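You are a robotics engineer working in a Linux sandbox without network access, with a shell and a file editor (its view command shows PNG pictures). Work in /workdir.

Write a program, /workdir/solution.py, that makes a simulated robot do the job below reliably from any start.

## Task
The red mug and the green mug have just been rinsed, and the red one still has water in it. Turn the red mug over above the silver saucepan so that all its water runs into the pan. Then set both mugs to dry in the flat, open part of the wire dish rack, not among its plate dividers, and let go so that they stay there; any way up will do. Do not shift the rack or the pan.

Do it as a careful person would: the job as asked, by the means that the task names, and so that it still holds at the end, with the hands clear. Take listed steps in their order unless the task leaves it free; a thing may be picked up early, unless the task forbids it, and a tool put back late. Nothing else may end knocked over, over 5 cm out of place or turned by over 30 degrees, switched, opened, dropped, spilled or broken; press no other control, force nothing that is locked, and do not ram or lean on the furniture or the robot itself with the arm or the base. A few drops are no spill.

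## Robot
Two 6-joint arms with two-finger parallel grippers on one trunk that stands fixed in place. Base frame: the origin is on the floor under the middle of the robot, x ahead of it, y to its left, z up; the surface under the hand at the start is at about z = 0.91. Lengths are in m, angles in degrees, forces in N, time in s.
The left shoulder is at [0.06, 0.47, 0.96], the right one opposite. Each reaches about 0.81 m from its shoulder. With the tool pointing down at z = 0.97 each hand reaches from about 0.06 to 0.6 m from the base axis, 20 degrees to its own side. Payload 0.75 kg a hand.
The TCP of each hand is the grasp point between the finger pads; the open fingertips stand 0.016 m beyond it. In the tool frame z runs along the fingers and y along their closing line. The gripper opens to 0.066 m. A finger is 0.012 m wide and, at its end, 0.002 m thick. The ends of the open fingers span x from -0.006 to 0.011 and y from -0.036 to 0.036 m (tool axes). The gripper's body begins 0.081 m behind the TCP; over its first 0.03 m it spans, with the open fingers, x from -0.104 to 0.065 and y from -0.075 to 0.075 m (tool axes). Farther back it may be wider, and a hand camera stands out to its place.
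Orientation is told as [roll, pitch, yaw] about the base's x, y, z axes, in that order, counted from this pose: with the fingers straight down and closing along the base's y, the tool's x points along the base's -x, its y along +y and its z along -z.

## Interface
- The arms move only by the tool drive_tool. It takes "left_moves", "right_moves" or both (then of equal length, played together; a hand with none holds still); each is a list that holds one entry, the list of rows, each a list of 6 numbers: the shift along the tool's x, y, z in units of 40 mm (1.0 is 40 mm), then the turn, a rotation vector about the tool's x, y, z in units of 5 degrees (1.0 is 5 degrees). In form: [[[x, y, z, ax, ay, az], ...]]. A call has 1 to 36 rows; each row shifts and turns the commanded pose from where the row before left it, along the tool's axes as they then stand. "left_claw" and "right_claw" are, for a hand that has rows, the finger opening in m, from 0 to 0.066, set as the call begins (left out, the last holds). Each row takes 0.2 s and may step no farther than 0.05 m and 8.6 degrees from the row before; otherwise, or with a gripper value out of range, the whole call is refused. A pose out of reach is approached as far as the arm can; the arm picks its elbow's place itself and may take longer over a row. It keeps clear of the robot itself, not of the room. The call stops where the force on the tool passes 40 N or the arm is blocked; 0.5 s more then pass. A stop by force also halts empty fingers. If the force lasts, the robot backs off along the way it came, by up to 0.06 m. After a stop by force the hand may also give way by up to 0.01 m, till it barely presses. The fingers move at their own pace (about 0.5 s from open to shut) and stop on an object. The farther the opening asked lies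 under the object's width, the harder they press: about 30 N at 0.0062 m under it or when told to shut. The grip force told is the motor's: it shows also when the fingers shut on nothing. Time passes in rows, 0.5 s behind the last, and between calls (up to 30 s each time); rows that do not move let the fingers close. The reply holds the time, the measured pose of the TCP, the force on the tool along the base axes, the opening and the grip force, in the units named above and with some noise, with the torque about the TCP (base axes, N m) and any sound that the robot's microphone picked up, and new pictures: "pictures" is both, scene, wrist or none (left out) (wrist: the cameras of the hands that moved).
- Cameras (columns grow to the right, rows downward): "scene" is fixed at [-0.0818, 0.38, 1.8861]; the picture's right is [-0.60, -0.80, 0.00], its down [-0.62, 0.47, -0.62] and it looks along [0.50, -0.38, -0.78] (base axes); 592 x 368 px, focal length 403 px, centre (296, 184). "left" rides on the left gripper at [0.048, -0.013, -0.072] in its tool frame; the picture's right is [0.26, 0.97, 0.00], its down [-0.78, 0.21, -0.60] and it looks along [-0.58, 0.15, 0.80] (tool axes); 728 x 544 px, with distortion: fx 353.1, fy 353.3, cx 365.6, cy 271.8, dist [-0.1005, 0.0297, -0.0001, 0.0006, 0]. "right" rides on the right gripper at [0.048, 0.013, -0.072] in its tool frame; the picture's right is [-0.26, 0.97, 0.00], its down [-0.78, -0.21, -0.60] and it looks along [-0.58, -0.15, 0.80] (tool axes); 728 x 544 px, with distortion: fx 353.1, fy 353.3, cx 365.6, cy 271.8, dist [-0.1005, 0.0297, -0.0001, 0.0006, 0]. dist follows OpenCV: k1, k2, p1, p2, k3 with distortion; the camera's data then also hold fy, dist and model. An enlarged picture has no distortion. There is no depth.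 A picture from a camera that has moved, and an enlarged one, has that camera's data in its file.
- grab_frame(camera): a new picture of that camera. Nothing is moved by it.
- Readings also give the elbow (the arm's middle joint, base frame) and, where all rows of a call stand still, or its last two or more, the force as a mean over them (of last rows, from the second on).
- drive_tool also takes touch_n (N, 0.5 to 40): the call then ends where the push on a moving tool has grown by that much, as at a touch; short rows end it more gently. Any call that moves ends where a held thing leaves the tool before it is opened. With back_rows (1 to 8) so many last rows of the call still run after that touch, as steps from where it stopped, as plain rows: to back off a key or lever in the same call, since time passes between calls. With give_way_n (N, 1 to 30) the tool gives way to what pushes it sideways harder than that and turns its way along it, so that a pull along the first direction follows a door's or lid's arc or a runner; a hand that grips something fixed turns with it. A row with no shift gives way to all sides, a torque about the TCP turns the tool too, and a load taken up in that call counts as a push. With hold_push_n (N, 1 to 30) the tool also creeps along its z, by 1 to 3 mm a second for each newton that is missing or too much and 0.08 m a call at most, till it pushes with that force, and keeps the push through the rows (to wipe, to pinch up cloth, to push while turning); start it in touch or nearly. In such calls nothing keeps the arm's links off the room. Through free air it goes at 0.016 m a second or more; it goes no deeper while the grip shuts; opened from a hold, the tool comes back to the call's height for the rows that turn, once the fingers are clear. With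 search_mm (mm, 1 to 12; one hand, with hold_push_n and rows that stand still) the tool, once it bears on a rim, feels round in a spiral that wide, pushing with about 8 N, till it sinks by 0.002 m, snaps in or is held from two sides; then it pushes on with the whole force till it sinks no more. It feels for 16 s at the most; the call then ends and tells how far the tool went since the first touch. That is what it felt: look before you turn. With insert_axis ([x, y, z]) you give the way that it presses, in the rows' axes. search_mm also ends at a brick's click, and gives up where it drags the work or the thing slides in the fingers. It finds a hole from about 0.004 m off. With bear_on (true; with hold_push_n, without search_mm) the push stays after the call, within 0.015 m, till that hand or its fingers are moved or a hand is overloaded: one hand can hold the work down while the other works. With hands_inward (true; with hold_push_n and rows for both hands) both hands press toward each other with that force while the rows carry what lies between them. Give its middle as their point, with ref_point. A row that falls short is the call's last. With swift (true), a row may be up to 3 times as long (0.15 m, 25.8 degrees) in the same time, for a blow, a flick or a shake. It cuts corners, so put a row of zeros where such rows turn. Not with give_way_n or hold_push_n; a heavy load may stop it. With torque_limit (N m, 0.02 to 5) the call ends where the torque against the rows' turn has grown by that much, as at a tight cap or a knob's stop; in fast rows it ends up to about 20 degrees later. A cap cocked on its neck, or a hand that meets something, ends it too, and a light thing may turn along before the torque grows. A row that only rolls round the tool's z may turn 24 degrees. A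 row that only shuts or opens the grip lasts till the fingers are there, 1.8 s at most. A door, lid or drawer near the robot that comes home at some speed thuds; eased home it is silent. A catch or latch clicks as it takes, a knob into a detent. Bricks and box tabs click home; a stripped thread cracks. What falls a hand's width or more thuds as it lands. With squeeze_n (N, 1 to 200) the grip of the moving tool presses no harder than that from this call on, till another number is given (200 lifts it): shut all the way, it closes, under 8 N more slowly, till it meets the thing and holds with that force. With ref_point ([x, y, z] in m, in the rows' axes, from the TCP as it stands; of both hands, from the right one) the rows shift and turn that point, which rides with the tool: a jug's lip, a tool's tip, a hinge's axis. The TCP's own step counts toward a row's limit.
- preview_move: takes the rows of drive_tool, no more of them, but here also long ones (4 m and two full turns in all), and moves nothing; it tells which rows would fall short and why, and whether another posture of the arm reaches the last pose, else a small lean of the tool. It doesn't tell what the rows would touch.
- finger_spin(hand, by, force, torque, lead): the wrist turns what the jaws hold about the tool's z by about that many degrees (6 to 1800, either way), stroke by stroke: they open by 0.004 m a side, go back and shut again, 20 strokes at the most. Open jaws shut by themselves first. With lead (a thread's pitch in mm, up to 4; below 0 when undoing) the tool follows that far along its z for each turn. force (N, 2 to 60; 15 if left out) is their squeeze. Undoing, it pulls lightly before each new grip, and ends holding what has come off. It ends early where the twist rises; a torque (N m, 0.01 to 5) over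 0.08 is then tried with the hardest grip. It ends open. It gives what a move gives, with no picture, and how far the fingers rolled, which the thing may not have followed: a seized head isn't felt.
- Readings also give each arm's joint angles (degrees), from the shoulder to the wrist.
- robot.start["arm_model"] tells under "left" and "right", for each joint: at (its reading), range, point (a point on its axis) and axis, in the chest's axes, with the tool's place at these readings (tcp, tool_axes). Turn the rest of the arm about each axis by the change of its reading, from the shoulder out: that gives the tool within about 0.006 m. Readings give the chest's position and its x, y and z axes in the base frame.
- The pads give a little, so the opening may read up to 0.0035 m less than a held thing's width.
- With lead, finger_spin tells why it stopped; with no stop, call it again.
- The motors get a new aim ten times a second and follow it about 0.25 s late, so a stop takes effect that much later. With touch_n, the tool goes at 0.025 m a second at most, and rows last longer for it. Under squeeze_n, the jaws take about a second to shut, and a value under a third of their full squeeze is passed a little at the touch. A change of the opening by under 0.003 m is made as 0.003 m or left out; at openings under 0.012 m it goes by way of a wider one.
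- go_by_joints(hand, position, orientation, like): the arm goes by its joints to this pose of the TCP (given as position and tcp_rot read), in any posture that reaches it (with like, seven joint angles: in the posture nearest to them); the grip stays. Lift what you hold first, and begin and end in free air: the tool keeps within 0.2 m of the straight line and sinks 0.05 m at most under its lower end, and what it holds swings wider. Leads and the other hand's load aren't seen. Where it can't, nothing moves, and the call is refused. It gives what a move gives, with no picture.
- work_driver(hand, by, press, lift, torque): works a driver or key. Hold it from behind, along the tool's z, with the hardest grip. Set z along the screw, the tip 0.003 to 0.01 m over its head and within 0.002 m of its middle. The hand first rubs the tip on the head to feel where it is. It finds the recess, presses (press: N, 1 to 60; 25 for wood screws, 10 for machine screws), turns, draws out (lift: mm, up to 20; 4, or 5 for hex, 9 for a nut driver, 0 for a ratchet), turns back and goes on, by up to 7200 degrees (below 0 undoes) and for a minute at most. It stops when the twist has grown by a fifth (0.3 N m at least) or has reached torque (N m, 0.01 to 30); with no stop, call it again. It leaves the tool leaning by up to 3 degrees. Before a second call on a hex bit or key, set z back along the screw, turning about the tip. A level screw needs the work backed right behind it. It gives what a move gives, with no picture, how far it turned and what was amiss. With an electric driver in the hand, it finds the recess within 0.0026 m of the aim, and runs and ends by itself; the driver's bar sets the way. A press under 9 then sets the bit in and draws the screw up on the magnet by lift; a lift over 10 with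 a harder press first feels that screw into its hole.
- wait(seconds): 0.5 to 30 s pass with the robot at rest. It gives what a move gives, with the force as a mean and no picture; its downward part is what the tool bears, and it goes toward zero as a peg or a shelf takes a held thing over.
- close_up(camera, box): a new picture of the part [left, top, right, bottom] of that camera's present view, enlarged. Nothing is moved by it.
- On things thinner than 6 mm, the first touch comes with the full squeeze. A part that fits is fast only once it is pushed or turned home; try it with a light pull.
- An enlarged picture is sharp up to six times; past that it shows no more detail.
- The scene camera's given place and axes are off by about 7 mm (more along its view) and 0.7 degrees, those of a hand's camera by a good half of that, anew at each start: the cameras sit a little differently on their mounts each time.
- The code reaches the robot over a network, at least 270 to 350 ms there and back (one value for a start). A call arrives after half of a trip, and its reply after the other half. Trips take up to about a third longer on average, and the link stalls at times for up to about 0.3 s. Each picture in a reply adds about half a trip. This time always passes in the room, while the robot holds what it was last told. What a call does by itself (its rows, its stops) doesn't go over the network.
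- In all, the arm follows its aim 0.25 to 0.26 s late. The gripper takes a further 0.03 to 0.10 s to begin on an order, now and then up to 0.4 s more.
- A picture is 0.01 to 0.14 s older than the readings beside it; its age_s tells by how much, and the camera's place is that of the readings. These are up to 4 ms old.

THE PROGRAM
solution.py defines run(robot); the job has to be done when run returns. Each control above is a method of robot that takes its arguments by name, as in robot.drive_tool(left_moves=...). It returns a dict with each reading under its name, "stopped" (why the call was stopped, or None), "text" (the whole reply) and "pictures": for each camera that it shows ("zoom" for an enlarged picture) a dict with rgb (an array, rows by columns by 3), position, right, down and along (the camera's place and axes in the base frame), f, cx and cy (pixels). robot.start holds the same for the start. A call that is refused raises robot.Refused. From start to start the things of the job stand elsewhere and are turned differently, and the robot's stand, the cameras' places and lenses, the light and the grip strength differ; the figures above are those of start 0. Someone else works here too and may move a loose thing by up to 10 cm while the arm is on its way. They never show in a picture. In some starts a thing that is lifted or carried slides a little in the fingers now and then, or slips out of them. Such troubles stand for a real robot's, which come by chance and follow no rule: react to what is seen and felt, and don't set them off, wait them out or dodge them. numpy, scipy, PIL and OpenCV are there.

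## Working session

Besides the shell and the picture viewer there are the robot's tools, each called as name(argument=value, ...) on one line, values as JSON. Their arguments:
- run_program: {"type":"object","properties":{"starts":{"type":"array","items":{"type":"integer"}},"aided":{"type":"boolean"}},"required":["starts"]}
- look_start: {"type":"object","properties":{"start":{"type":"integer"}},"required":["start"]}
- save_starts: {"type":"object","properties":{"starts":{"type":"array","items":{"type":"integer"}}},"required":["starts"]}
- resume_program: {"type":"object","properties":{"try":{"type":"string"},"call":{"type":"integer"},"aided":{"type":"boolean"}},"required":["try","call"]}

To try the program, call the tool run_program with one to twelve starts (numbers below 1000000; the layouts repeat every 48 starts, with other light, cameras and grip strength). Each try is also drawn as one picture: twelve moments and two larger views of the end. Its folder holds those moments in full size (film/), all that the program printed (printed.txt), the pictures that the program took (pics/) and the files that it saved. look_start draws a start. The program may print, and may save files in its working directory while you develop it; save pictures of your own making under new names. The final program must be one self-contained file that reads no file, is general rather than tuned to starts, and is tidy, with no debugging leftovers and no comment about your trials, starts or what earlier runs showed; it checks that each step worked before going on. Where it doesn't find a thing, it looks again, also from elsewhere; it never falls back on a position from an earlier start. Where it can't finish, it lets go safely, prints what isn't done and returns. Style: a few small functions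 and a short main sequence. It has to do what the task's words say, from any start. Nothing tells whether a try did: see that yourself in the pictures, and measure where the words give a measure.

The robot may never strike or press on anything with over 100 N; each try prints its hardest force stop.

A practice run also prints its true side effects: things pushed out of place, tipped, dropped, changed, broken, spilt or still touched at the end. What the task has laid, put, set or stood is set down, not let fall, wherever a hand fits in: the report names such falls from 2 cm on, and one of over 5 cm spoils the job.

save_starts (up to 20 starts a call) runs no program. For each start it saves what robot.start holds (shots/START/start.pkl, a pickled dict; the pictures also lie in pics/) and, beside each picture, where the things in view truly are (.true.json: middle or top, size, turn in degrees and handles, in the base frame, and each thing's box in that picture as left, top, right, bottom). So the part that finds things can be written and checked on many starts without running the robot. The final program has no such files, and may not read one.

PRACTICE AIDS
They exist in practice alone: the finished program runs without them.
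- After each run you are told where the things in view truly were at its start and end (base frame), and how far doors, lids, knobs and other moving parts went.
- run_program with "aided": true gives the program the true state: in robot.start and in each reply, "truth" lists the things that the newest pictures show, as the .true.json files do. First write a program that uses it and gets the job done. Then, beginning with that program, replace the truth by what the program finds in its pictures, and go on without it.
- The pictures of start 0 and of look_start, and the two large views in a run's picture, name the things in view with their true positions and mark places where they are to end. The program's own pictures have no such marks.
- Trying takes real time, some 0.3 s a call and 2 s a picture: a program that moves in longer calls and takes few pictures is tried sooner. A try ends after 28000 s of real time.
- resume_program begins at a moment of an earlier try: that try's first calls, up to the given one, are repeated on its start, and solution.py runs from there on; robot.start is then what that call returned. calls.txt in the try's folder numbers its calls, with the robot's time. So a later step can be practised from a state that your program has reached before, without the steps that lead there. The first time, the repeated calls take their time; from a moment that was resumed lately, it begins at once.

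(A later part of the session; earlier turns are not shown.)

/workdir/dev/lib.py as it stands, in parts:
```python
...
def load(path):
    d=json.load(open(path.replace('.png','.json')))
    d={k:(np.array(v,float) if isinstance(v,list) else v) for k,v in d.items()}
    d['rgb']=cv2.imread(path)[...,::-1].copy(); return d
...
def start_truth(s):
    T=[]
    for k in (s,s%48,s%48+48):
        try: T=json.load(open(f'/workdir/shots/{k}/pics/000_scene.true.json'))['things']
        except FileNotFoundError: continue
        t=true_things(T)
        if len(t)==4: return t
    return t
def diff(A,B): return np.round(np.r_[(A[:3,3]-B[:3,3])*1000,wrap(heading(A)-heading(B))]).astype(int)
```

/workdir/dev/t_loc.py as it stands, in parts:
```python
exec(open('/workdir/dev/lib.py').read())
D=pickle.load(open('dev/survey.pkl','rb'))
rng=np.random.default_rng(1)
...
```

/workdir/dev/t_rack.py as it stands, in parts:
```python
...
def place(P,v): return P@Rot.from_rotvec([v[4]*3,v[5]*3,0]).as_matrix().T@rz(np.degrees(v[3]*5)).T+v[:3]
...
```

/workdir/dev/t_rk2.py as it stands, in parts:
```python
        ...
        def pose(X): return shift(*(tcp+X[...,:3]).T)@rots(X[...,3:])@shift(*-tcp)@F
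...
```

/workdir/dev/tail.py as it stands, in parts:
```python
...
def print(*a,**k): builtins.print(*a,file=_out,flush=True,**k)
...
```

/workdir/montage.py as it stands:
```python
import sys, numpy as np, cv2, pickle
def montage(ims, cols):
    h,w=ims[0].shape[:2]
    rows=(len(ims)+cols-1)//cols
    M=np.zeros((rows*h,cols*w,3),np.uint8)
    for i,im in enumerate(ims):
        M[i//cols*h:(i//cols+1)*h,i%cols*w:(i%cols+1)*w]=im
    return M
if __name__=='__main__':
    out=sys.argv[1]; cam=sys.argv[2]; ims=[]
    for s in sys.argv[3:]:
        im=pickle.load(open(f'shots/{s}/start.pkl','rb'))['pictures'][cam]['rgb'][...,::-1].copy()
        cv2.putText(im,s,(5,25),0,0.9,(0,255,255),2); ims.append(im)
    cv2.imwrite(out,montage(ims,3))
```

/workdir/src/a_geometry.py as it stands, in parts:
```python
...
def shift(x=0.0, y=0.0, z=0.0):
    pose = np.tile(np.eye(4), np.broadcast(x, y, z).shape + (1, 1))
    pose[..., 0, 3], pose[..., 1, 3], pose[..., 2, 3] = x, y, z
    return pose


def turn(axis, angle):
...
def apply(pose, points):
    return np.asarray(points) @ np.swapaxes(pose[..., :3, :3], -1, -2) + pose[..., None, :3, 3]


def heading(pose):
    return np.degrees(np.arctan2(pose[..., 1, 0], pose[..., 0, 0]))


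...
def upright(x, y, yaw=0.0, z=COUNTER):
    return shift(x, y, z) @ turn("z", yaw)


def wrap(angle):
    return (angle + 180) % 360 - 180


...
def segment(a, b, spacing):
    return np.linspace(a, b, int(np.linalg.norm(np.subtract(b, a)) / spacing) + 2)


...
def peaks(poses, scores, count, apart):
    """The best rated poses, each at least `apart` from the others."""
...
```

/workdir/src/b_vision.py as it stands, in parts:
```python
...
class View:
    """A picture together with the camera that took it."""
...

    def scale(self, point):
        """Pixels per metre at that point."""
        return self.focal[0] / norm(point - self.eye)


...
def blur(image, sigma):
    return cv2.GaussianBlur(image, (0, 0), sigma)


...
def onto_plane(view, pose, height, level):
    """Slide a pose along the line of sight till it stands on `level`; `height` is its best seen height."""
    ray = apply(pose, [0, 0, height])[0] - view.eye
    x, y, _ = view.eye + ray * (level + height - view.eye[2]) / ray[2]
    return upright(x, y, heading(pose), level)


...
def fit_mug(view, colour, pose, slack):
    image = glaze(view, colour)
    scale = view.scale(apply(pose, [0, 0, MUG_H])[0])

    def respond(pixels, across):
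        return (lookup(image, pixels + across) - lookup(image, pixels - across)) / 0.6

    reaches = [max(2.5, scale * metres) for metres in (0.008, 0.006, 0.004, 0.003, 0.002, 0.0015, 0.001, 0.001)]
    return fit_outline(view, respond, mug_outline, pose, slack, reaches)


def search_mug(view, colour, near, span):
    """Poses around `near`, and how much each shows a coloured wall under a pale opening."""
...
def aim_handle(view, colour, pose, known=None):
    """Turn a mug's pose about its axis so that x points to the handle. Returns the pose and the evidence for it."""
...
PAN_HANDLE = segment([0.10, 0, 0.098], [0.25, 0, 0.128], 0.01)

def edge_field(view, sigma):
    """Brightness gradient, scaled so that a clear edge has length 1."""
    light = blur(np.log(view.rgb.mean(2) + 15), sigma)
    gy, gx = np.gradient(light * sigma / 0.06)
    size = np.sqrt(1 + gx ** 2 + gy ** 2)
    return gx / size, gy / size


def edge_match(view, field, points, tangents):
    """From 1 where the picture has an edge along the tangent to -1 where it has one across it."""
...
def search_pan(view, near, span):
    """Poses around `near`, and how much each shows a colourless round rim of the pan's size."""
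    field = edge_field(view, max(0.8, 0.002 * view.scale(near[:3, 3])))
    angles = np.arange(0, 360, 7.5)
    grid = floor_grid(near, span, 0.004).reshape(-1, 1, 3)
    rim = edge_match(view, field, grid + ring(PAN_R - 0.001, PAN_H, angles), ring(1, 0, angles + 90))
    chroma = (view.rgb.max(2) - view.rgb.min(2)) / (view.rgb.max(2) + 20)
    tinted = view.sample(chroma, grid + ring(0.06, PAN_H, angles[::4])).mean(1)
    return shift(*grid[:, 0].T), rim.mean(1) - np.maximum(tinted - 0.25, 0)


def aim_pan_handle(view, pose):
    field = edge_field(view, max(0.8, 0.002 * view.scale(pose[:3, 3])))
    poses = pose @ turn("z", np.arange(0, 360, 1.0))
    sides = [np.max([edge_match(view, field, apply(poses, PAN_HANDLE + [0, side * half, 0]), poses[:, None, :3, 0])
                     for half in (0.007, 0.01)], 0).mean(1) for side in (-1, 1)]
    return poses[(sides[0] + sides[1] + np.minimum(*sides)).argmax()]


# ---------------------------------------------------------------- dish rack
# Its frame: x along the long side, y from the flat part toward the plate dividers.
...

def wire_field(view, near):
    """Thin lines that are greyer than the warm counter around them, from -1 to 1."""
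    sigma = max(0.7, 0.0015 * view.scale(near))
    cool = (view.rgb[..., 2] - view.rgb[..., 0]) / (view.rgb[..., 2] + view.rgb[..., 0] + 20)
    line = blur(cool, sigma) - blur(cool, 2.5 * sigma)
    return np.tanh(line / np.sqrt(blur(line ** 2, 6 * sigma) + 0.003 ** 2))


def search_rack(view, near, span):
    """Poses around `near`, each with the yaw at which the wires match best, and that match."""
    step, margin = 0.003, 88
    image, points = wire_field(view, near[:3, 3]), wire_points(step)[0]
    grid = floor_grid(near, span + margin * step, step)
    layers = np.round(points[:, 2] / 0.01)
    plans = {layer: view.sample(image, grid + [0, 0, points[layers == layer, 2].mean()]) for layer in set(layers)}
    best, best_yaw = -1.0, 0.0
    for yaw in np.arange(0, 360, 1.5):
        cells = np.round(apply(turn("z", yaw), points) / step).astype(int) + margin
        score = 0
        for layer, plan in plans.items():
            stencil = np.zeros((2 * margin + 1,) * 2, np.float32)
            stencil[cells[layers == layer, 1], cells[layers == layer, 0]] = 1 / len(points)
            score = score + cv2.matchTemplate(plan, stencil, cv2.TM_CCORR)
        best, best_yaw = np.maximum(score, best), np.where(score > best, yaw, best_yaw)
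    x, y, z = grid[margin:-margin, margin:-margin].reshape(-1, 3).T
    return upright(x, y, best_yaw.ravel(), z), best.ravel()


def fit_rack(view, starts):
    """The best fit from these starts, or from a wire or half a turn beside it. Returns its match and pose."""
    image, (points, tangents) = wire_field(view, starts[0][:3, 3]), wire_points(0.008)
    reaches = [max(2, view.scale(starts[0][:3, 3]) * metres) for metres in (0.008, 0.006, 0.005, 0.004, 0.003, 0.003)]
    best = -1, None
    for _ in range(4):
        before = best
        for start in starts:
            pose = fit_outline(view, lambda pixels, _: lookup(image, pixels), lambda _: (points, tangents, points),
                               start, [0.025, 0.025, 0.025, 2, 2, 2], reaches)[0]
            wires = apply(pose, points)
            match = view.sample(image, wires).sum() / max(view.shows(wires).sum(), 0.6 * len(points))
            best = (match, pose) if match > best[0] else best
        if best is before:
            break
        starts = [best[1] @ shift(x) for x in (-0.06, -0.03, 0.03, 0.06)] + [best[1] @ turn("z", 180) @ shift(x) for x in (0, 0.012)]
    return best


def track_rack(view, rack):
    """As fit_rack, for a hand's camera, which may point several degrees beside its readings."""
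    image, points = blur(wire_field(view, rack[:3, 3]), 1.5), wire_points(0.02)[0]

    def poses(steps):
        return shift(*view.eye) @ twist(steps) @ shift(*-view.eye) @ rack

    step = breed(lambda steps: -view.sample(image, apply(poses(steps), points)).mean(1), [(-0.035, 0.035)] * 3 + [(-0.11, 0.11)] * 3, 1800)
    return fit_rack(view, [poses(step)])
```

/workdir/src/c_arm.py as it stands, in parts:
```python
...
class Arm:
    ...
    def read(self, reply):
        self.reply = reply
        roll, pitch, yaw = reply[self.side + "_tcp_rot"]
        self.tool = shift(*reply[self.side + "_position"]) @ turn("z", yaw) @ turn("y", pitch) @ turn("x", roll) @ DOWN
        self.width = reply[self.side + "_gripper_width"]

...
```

View /workdir/v/a.png

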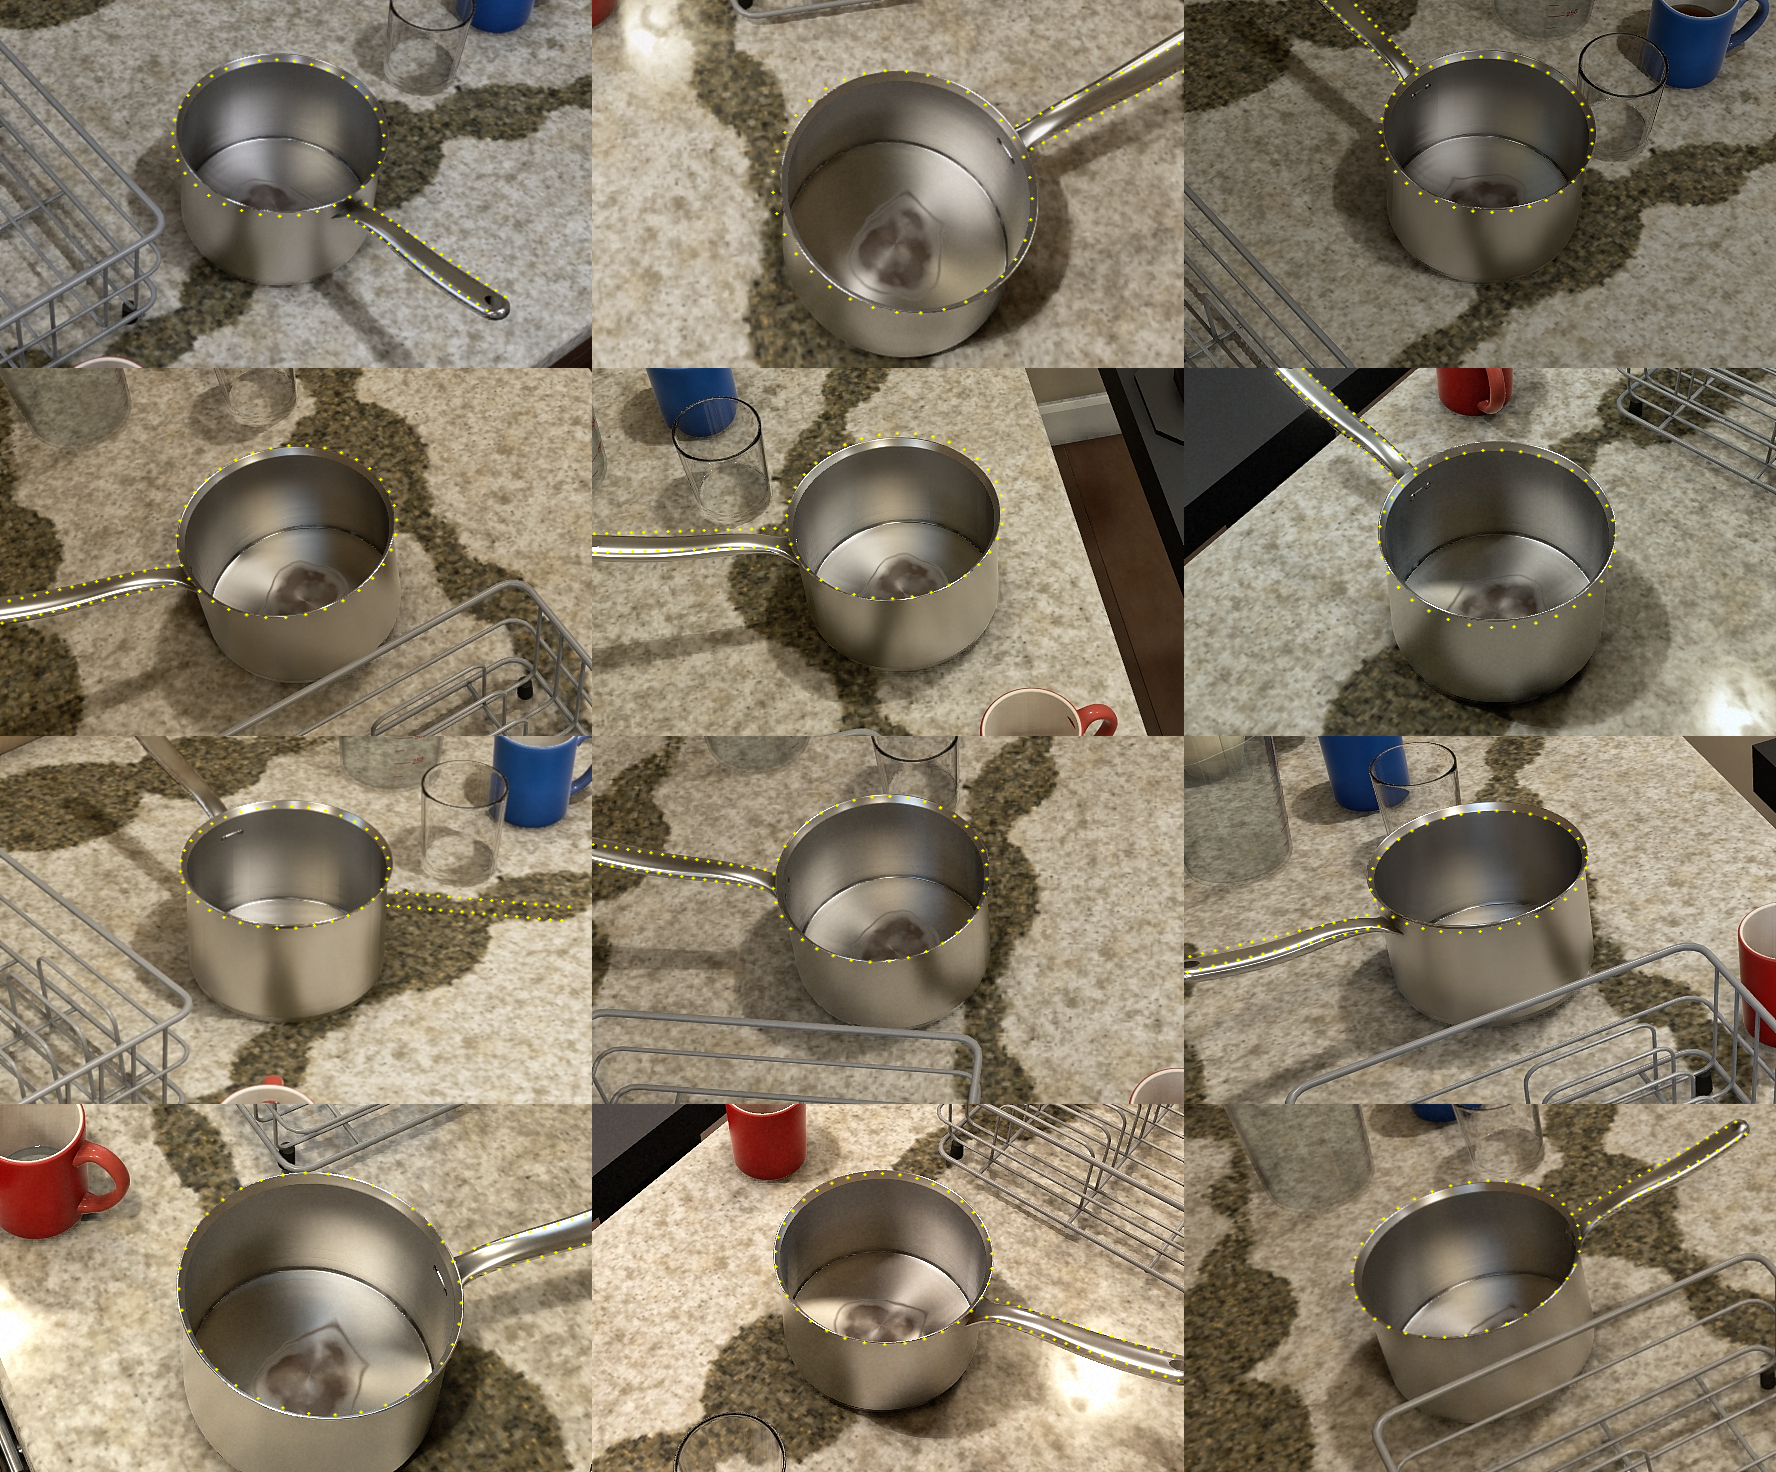

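```bash
cd /workdir && cat > dev/t_ph.py <<'EOF'
exec(open('/workdir/dev/lib.py').read())
D=pickle.load(open('dev/survey.pkl','rb'))
def ef(view,sigma,floor):
    light = blur(np.log(view.rgb.mean(2) + 15), sigma)
    gy, gx = np.gradient(light * sigma / floor)
    size = np.sqrt(1 + gx ** 2 + gy ** 2)
    return gx / size, gy / size
items=[]
for s,d in D.items():
    for key,v in(('zoom',View(d['zooms'][2])),('hand',View(d['rpan'])),('scene',View(d['scene']))):
        P,S=search_pan(v,d['truth']['pan'],0.04); items.append((s,key,v,P[S.argmax()],d['truth']['pan']))
for sg,fl in((0.002,0.06),(0.001,0.06),(0.001,0.02),(0.001,0.01),(0.002,0.02)):
    out={}
    for s,key,v,T,tr in items:
        f=ef(v,max(0.8,sg*v.scale(T[:3,3])),fl); poses=T@turn('z',np.arange(0,360,1.0))
        bar=np.vstack([segment([0.10,y,0.098],[0.25,y,0.128],0.005) for y in np.arange(-0.009,0.01,0.003)])
        sc=edge_match(v,f,apply(poses,bar),poses[:,None,:3,0]).mean(1)
        near=np.abs(wrap(np.arange(360)-heading(tr)))<12
        out.setdefault(key,[]).append(round(sc[near].max()-sc[~near].max(),2))
    print(sg,fl); [print('  ',k,np.array(x)) for k,x in out.items()]
EOF
python dev/t_ph.py
```

```text
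0.002 0.06
   zoom [ 0.23  0.29  0.06  0.37  0.37  0.39 -0.13  0.39  0.45  0.13  0.34  0.32]
   hand [-0.28 -0.11 -0.23 -0.11 -0.04 -0.26 -0.17 -0.12 -0.08 -0.07 -0.18 -0.29]
   scene [ 0.28  0.27  0.05  0.26  0.31  0.28 -0.08  0.11  0.25  0.22  0.21  0.25]
0.001 0.06
   zoom [ 0.21  0.27  0.09  0.34  0.29  0.38 -0.06  0.34  0.34  0.17  0.38  0.25]
   hand [-0.13 -0.07 -0.13 -0.03  0.08 -0.13 -0.08  0.   -0.02  0.06 -0.05 -0.18]
   scene [ 0.28  0.26  0.05  0.26  0.31  0.25 -0.08  0.11  0.25  0.22  0.21  0.25]
0.001 0.02
   zoom [ 0.25  0.34  0.07  0.43  0.4   0.43 -0.09  0.41  0.4   0.2   0.47  0.35]
   hand [-0.14 -0.07 -0.14  0.01  0.19 -0.15 -0.1   0.03  0.11  0.15  0.01 -0.23]
   scene [ 0.27  0.3   0.07  0.27  0.3   0.28 -0.04  0.1   0.18  0.22  0.24  0.27]
0.001 0.01
   zoom [ 0.27  0.39  0.06  0.44  0.39  0.44 -0.14  0.42  0.38  0.2   0.47  0.38]
   hand [-0.14 -0.09 -0.11  0.04  0.24 -0.16 -0.11  0.04  0.16  0.19  0.05 -0.23]
   scene [ 0.22  0.3   0.07  0.27  0.28  0.28 -0.09  0.1   0.13  0.21  0.23  0.26]
0.002 0.02
   zoom [ 0.25  0.37  0.08  0.42  0.44  0.41 -0.15  0.44  0.46  0.11  0.41  0.37]
   hand [-0.37 -0.12 -0.26 -0.06  0.04 -0.32 -0.22 -0.12  0.   -0.06 -0.17 -0.35]
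   scene [ 0.27  0.32  0.07  0.27  0.3   0.29 -0.04  0.1   0.18  0.19  0.24  0.27]
```

```bash
cd /workdir && python - <<'EOF'
p='src/b_vision.py'; s=open(p).read()
a=s.index('def aim_pan_handle'); b=s.index('# ---------------------------------------------------------------- dish rack')
s=s[:a]+'''def locate_pan(view, near, span):
    """The pan's pose, with x toward its handle; None if it isn't there."""
    poses, scores = search_pan(view, near, span)
    poses = poses[scores.argmax()] @ turn("z", np.arange(0, 360, 1.0))
    bar = np.vstack([PAN_HANDLE + [0, y, 0] for y in np.linspace(-0.009, 0.009, 7)])
    match = edge_match(view, edge_field(view, near), apply(poses, bar), poses[:, None, :3, 0])
    return poses[match.mean(1).argmax()] if scores.max() > 0.4 else None


'''+s[b:]
s=s.replace('''def edge_field(view, sigma):
    """Brightness gradient, scaled so that a clear edge has length 1."""
''','''def edge_field(view, near):
    """Brightness gradient, scaled so that a clear edge has length 1."""
    sigma = max(0.8, 0.002 * view.scale(near))
''')
s=s.replace('''    field = edge_field(view, max(0.8, 0.002 * view.scale(near[:3, 3])))
    angles = np.arange(0, 360, 7.5)''','''    field, angles = edge_field(view, near), np.arange(0, 360, 7.5)''')
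s=s.replace('''    def scale(self, point):
        """Pixels per metre at that point."""
        return self.focal[0] / norm(point - self.eye)''','''    def scale(self, pose):
        """Pixels per metre at that place."""
        return self.focal[0] / norm(pose[:3, 3] - self.eye)''')
s=s.replace("view.scale(apply(pose, [0, 0, MUG_H])[0])","view.scale(pose @ shift(z=MUG_H))")
s=s.replace("wire_field(view, near[:3, 3])","wire_field(view, near)").replace("wire_field(view, starts[0][:3, 3])","wire_field(view, starts[0])").replace("view.scale(starts[0][:3, 3])","view.scale(starts[0])").replace("wire_field(view, rack[:3, 3])","wire_field(view, rack)")
open(p,'w').write(s)
EOF
cat > dev/t_neg.py <<'EOF'
exec(open('/workdir/dev/lib.py').read())
D=pickle.load(open('dev/survey.pkl','rb'))
for s,d in D.items():
    tr=d['truth']; o=[]
    for c in('red','green'):
        for key,v in(('z',View(d['zooms'][3])),('h',View(d['lrack']))):
            P,S=search_mug(v,c,upright(0.7,0.2),0.35); S[norm(P[:,:2,3]-tr[c][:2,3],axis=1)<0.12]=0
            T=P[S.argmax()]; T2,m,n=fit_mug(v,c,T,[0.02,0.02,0.02,3,3,0.01]); o.append(f'{c[0]}{key} {S.max():.2f} {m}/{n}')
    o.append('||')
    if d['zend'] is not None:
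      for t in d['tend']:
        if t['name']=='mug' and t['centre'][2]>0.97 and t['centre'][1]>-0.3:
            P0=upright(*t['centre'][:2],t['yaw'],COUNTER+RACK_FLOOR)@shift(-0.019)
            for key in('zend','lend'):
                v=View(d[key]); r=[]
                for c in('red','green'):
                    P,S=search_mug(v,c,P0,0.05); T,m,n=fit_mug(v,c,P[S.argmax()],[0.02,0.02,0.02,3,3,0.01]); r.append((S.max(),c,m,n,T))
                sc,c,m,n,T=max(r,key=lambda x:x[0]); T,_=aim_handle(v,c,onto_plane(v,T,MUG_H,P0[2,3])); o.append(f'{c[0]}{key[0]} {sc:.2f} {m}/{n} {diff(T,P0)[[0,1,3]]}')
    print(s,*o,sep=' | ')
EOF
python dev/t_neg.py
```

```text
0 | rz 0.02 4/214 | rh 0.02 0/214 | gz 0.80 32/213 | gh 0.59 31/214 | || | rz 0.81 97/214 [24  3  1] | rl 0.73 79/214 [-1 -2 -4] | gz 0.77 117/214 [26  3  0] | gl 0.80 138/213 [-5 -2  0]
2 | rz 0.16 11/158 | rh 0.05 0/214 | gz 0.61 21/213 | gh 0.23 8/213 | || | rz 1.00 114/214 [ 7 -3 16] | rl 0.65 68/214 [  10   -7 -120] | gz 1.00 97/213 [ 7 -2 -2] | gl 0.86 86/214 [ 8 -3 -1]
4 | rz 0.10 9/214 | rh 0.00 0/214 | gz 0.89 30/213 | gh 0.12 0/214 | || | rz 0.90 122/214 [ 18 -14  -2] | rl 0.69 36/214 [ 10   4 -12] | gz 0.90 143/214 [ 18 -14  -1] | gl 0.81 141/214 [30  1 -7]
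8 | rz 0.10 1/179 | rh 0.04 2/214 | gz 0.33 9/184 | gh 0.35 9/214 | || | rz 0.65 131/214 [ 3  3 -1] | rl 0.74 89/213 [   1    1 -150] | gz 0.42 22/213 [ -63  -19 -115] | gl 1.00 125/214 [3 4 1]
9 | rz 0.14 20/145 | rh 0.03 0/114 | gz 0.38 18/197 | gh 0.47 22/213 | || | rz 0.64 150/214 [ -6 -12   1] | rl 0.85 121/214 [ 8 -5  2] | gz 0.84 196/213 [ -6 -12   1] | gl 0.74 99/214 [10 -4  1]
14 | rz 0.08 0/214 | rh 0.02 0/180 | gz 0.52 18/138 | gh 0.52 13/214 | ||
18 | rz 0.07 15/213 | rh 0.14 10/214 | gz 0.61 20/214 | gh 0.24 26/214 | || | rz 1.00 120/214 [ 29  -2 155] | rl 0.93 104/213 [-15   6  19] | gz 1.00 137/214 [  28    0 -179] | gl 0.98 107/214 [-20   1   2]
27 | rz 0.02 0/213 | rh 0.10 12/214 | gz 0.80 14/214 | gh 0.48 25/213 | || | rz 0.83 114/214 [ 4 -9 -1] | rl 0.14 15/214 [ 54  24 103] | gz 0.99 160/213 [ 1 -9  0] | gl 0.79 114/214 [ 8 19  3]
35 | rz 0.15 32/214 | rh 0.05 0/214 | gz 0.69 18/172 | gh 0.47 35/214 | || | rz 0.81 102/214 [-1 -6  0] | rl 0.81 95/214 [-14  13 143] | gz 0.88 113/213 [-1 -4 -2] | gl 1.00 152/214 [-16   6 -49]
40 | rz 0.15 15/158 | rh 0.03 25/214 | gz 0.35 19/214 | gh 0.48 25/214 | || | rz 0.94 117/214 [13  5 -5] | rl 0.15 1/214 [  41    1 -114] | gz 1.00 127/213 [ 15   9 -18] | gl 0.91 140/213 [-3  2 -2]
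44 | rz 0.16 14/144 | rh 0.04 17/214 | gz 0.81 37/213 | gh 0.39 24/214 | || | rz 0.95 128/213 [-7  1 16] | rl 0.90 89/214 [-7 -2 -9] | gz 0.55 80/213 [-6  5 -2] | gl 1.00 115/214 [ 13  -1 165]
45 | rz 0.01 0/173 | rh 0.04 0/158 | gz 0.03 0/181 | gh 0.36 17/214 | || | rz 0.85 116/214 [3 4 0] | rl 0.38 57/214 [ -2   9 -86] | gz 0.96 113/189 [ 4  2 22] | gl 0.86 101/214 [23 -3  0]
```

```bash
cd /workdir && cat > dev/t_coarse.py <<'EOF'
exec(open('/workdir/dev/lib.py').read())
C=upright(0.55,0.0)
for s in map(int,sys.argv[1:]):
    v=View(pickle.load(open(f'shots/{s}/start.pkl','rb'))['pictures']['scene']); tr=start_truth(s); o=[]
    t=time.time()
    for c,f in(('red',lambda:search_mug(v,'red',C,0.45)),('green',lambda:search_mug(v,'green',C,0.45)),('pan',lambda:search_pan(v,C,0.45)),('rack',lambda:search_rack(v,C,0.4))):
        P,S=f(); K=peaks(P,S,6,0.1)
        r=[i for i,k in enumerate(K) if c in tr and np.abs(k[:2,3]-tr[c][:2,3]).max()<0.09]
        o.append(f'{c} {r[0] if r else "MISS"}')
    if any(not x.endswith(' 0') for x in o): print(s,*o,'%.0fs'%(time.time()-t),flush=True)
EOF
(python dev/t_coarse.py $(seq 0 2 98) > /tmp/c0.txt & OMP_NUM_THREADS=1 python dev/t_coarse.py $(seq 1 2 99) > /tmp/c1.txt; wait) 2>&1 | tail -3; sort -n /tmp/c0.txt /tmp/c1.txt
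```

```text
8 red 0 green 1 pan 0 rack 0 4s
9 red 0 green 1 pan 0 rack 0 6s
11 red 0 green 0 pan 0 rack 1 4s
16 red 0 green 1 pan 0 rack 0 5s
22 red 0 green 1 pan 0 rack 0 5s
27 red 0 green 0 pan 1 rack 0 4s
40 red 0 green 0 pan MISS rack 0 6s
47 red 0 green 1 pan 0 rack 0 4s
48 red 0 green 1 pan 0 rack 0 5s
60 red 0 green 1 pan 0 rack 0 6s
61 red 0 green 1 pan 0 rack 0 5s
62 red 0 green 1 pan 0 rack 0 6s
64 red 0 green 1 pan 0 rack 0 6s
67 red 0 green 1 pan 0 rack 0 5s
74 red 0 green 1 pan 0 rack 0 4s
82 red 0 green 1 pan 0 rack 0 4s
83 red 0 green 1 pan 1 rack 0 6s
86 red 0 green 1 pan 0 rack 0 6s
87 red 0 green 1 pan 0 rack 0 5s
97 red 0 green 1 pan 0 rack 0 6s
```

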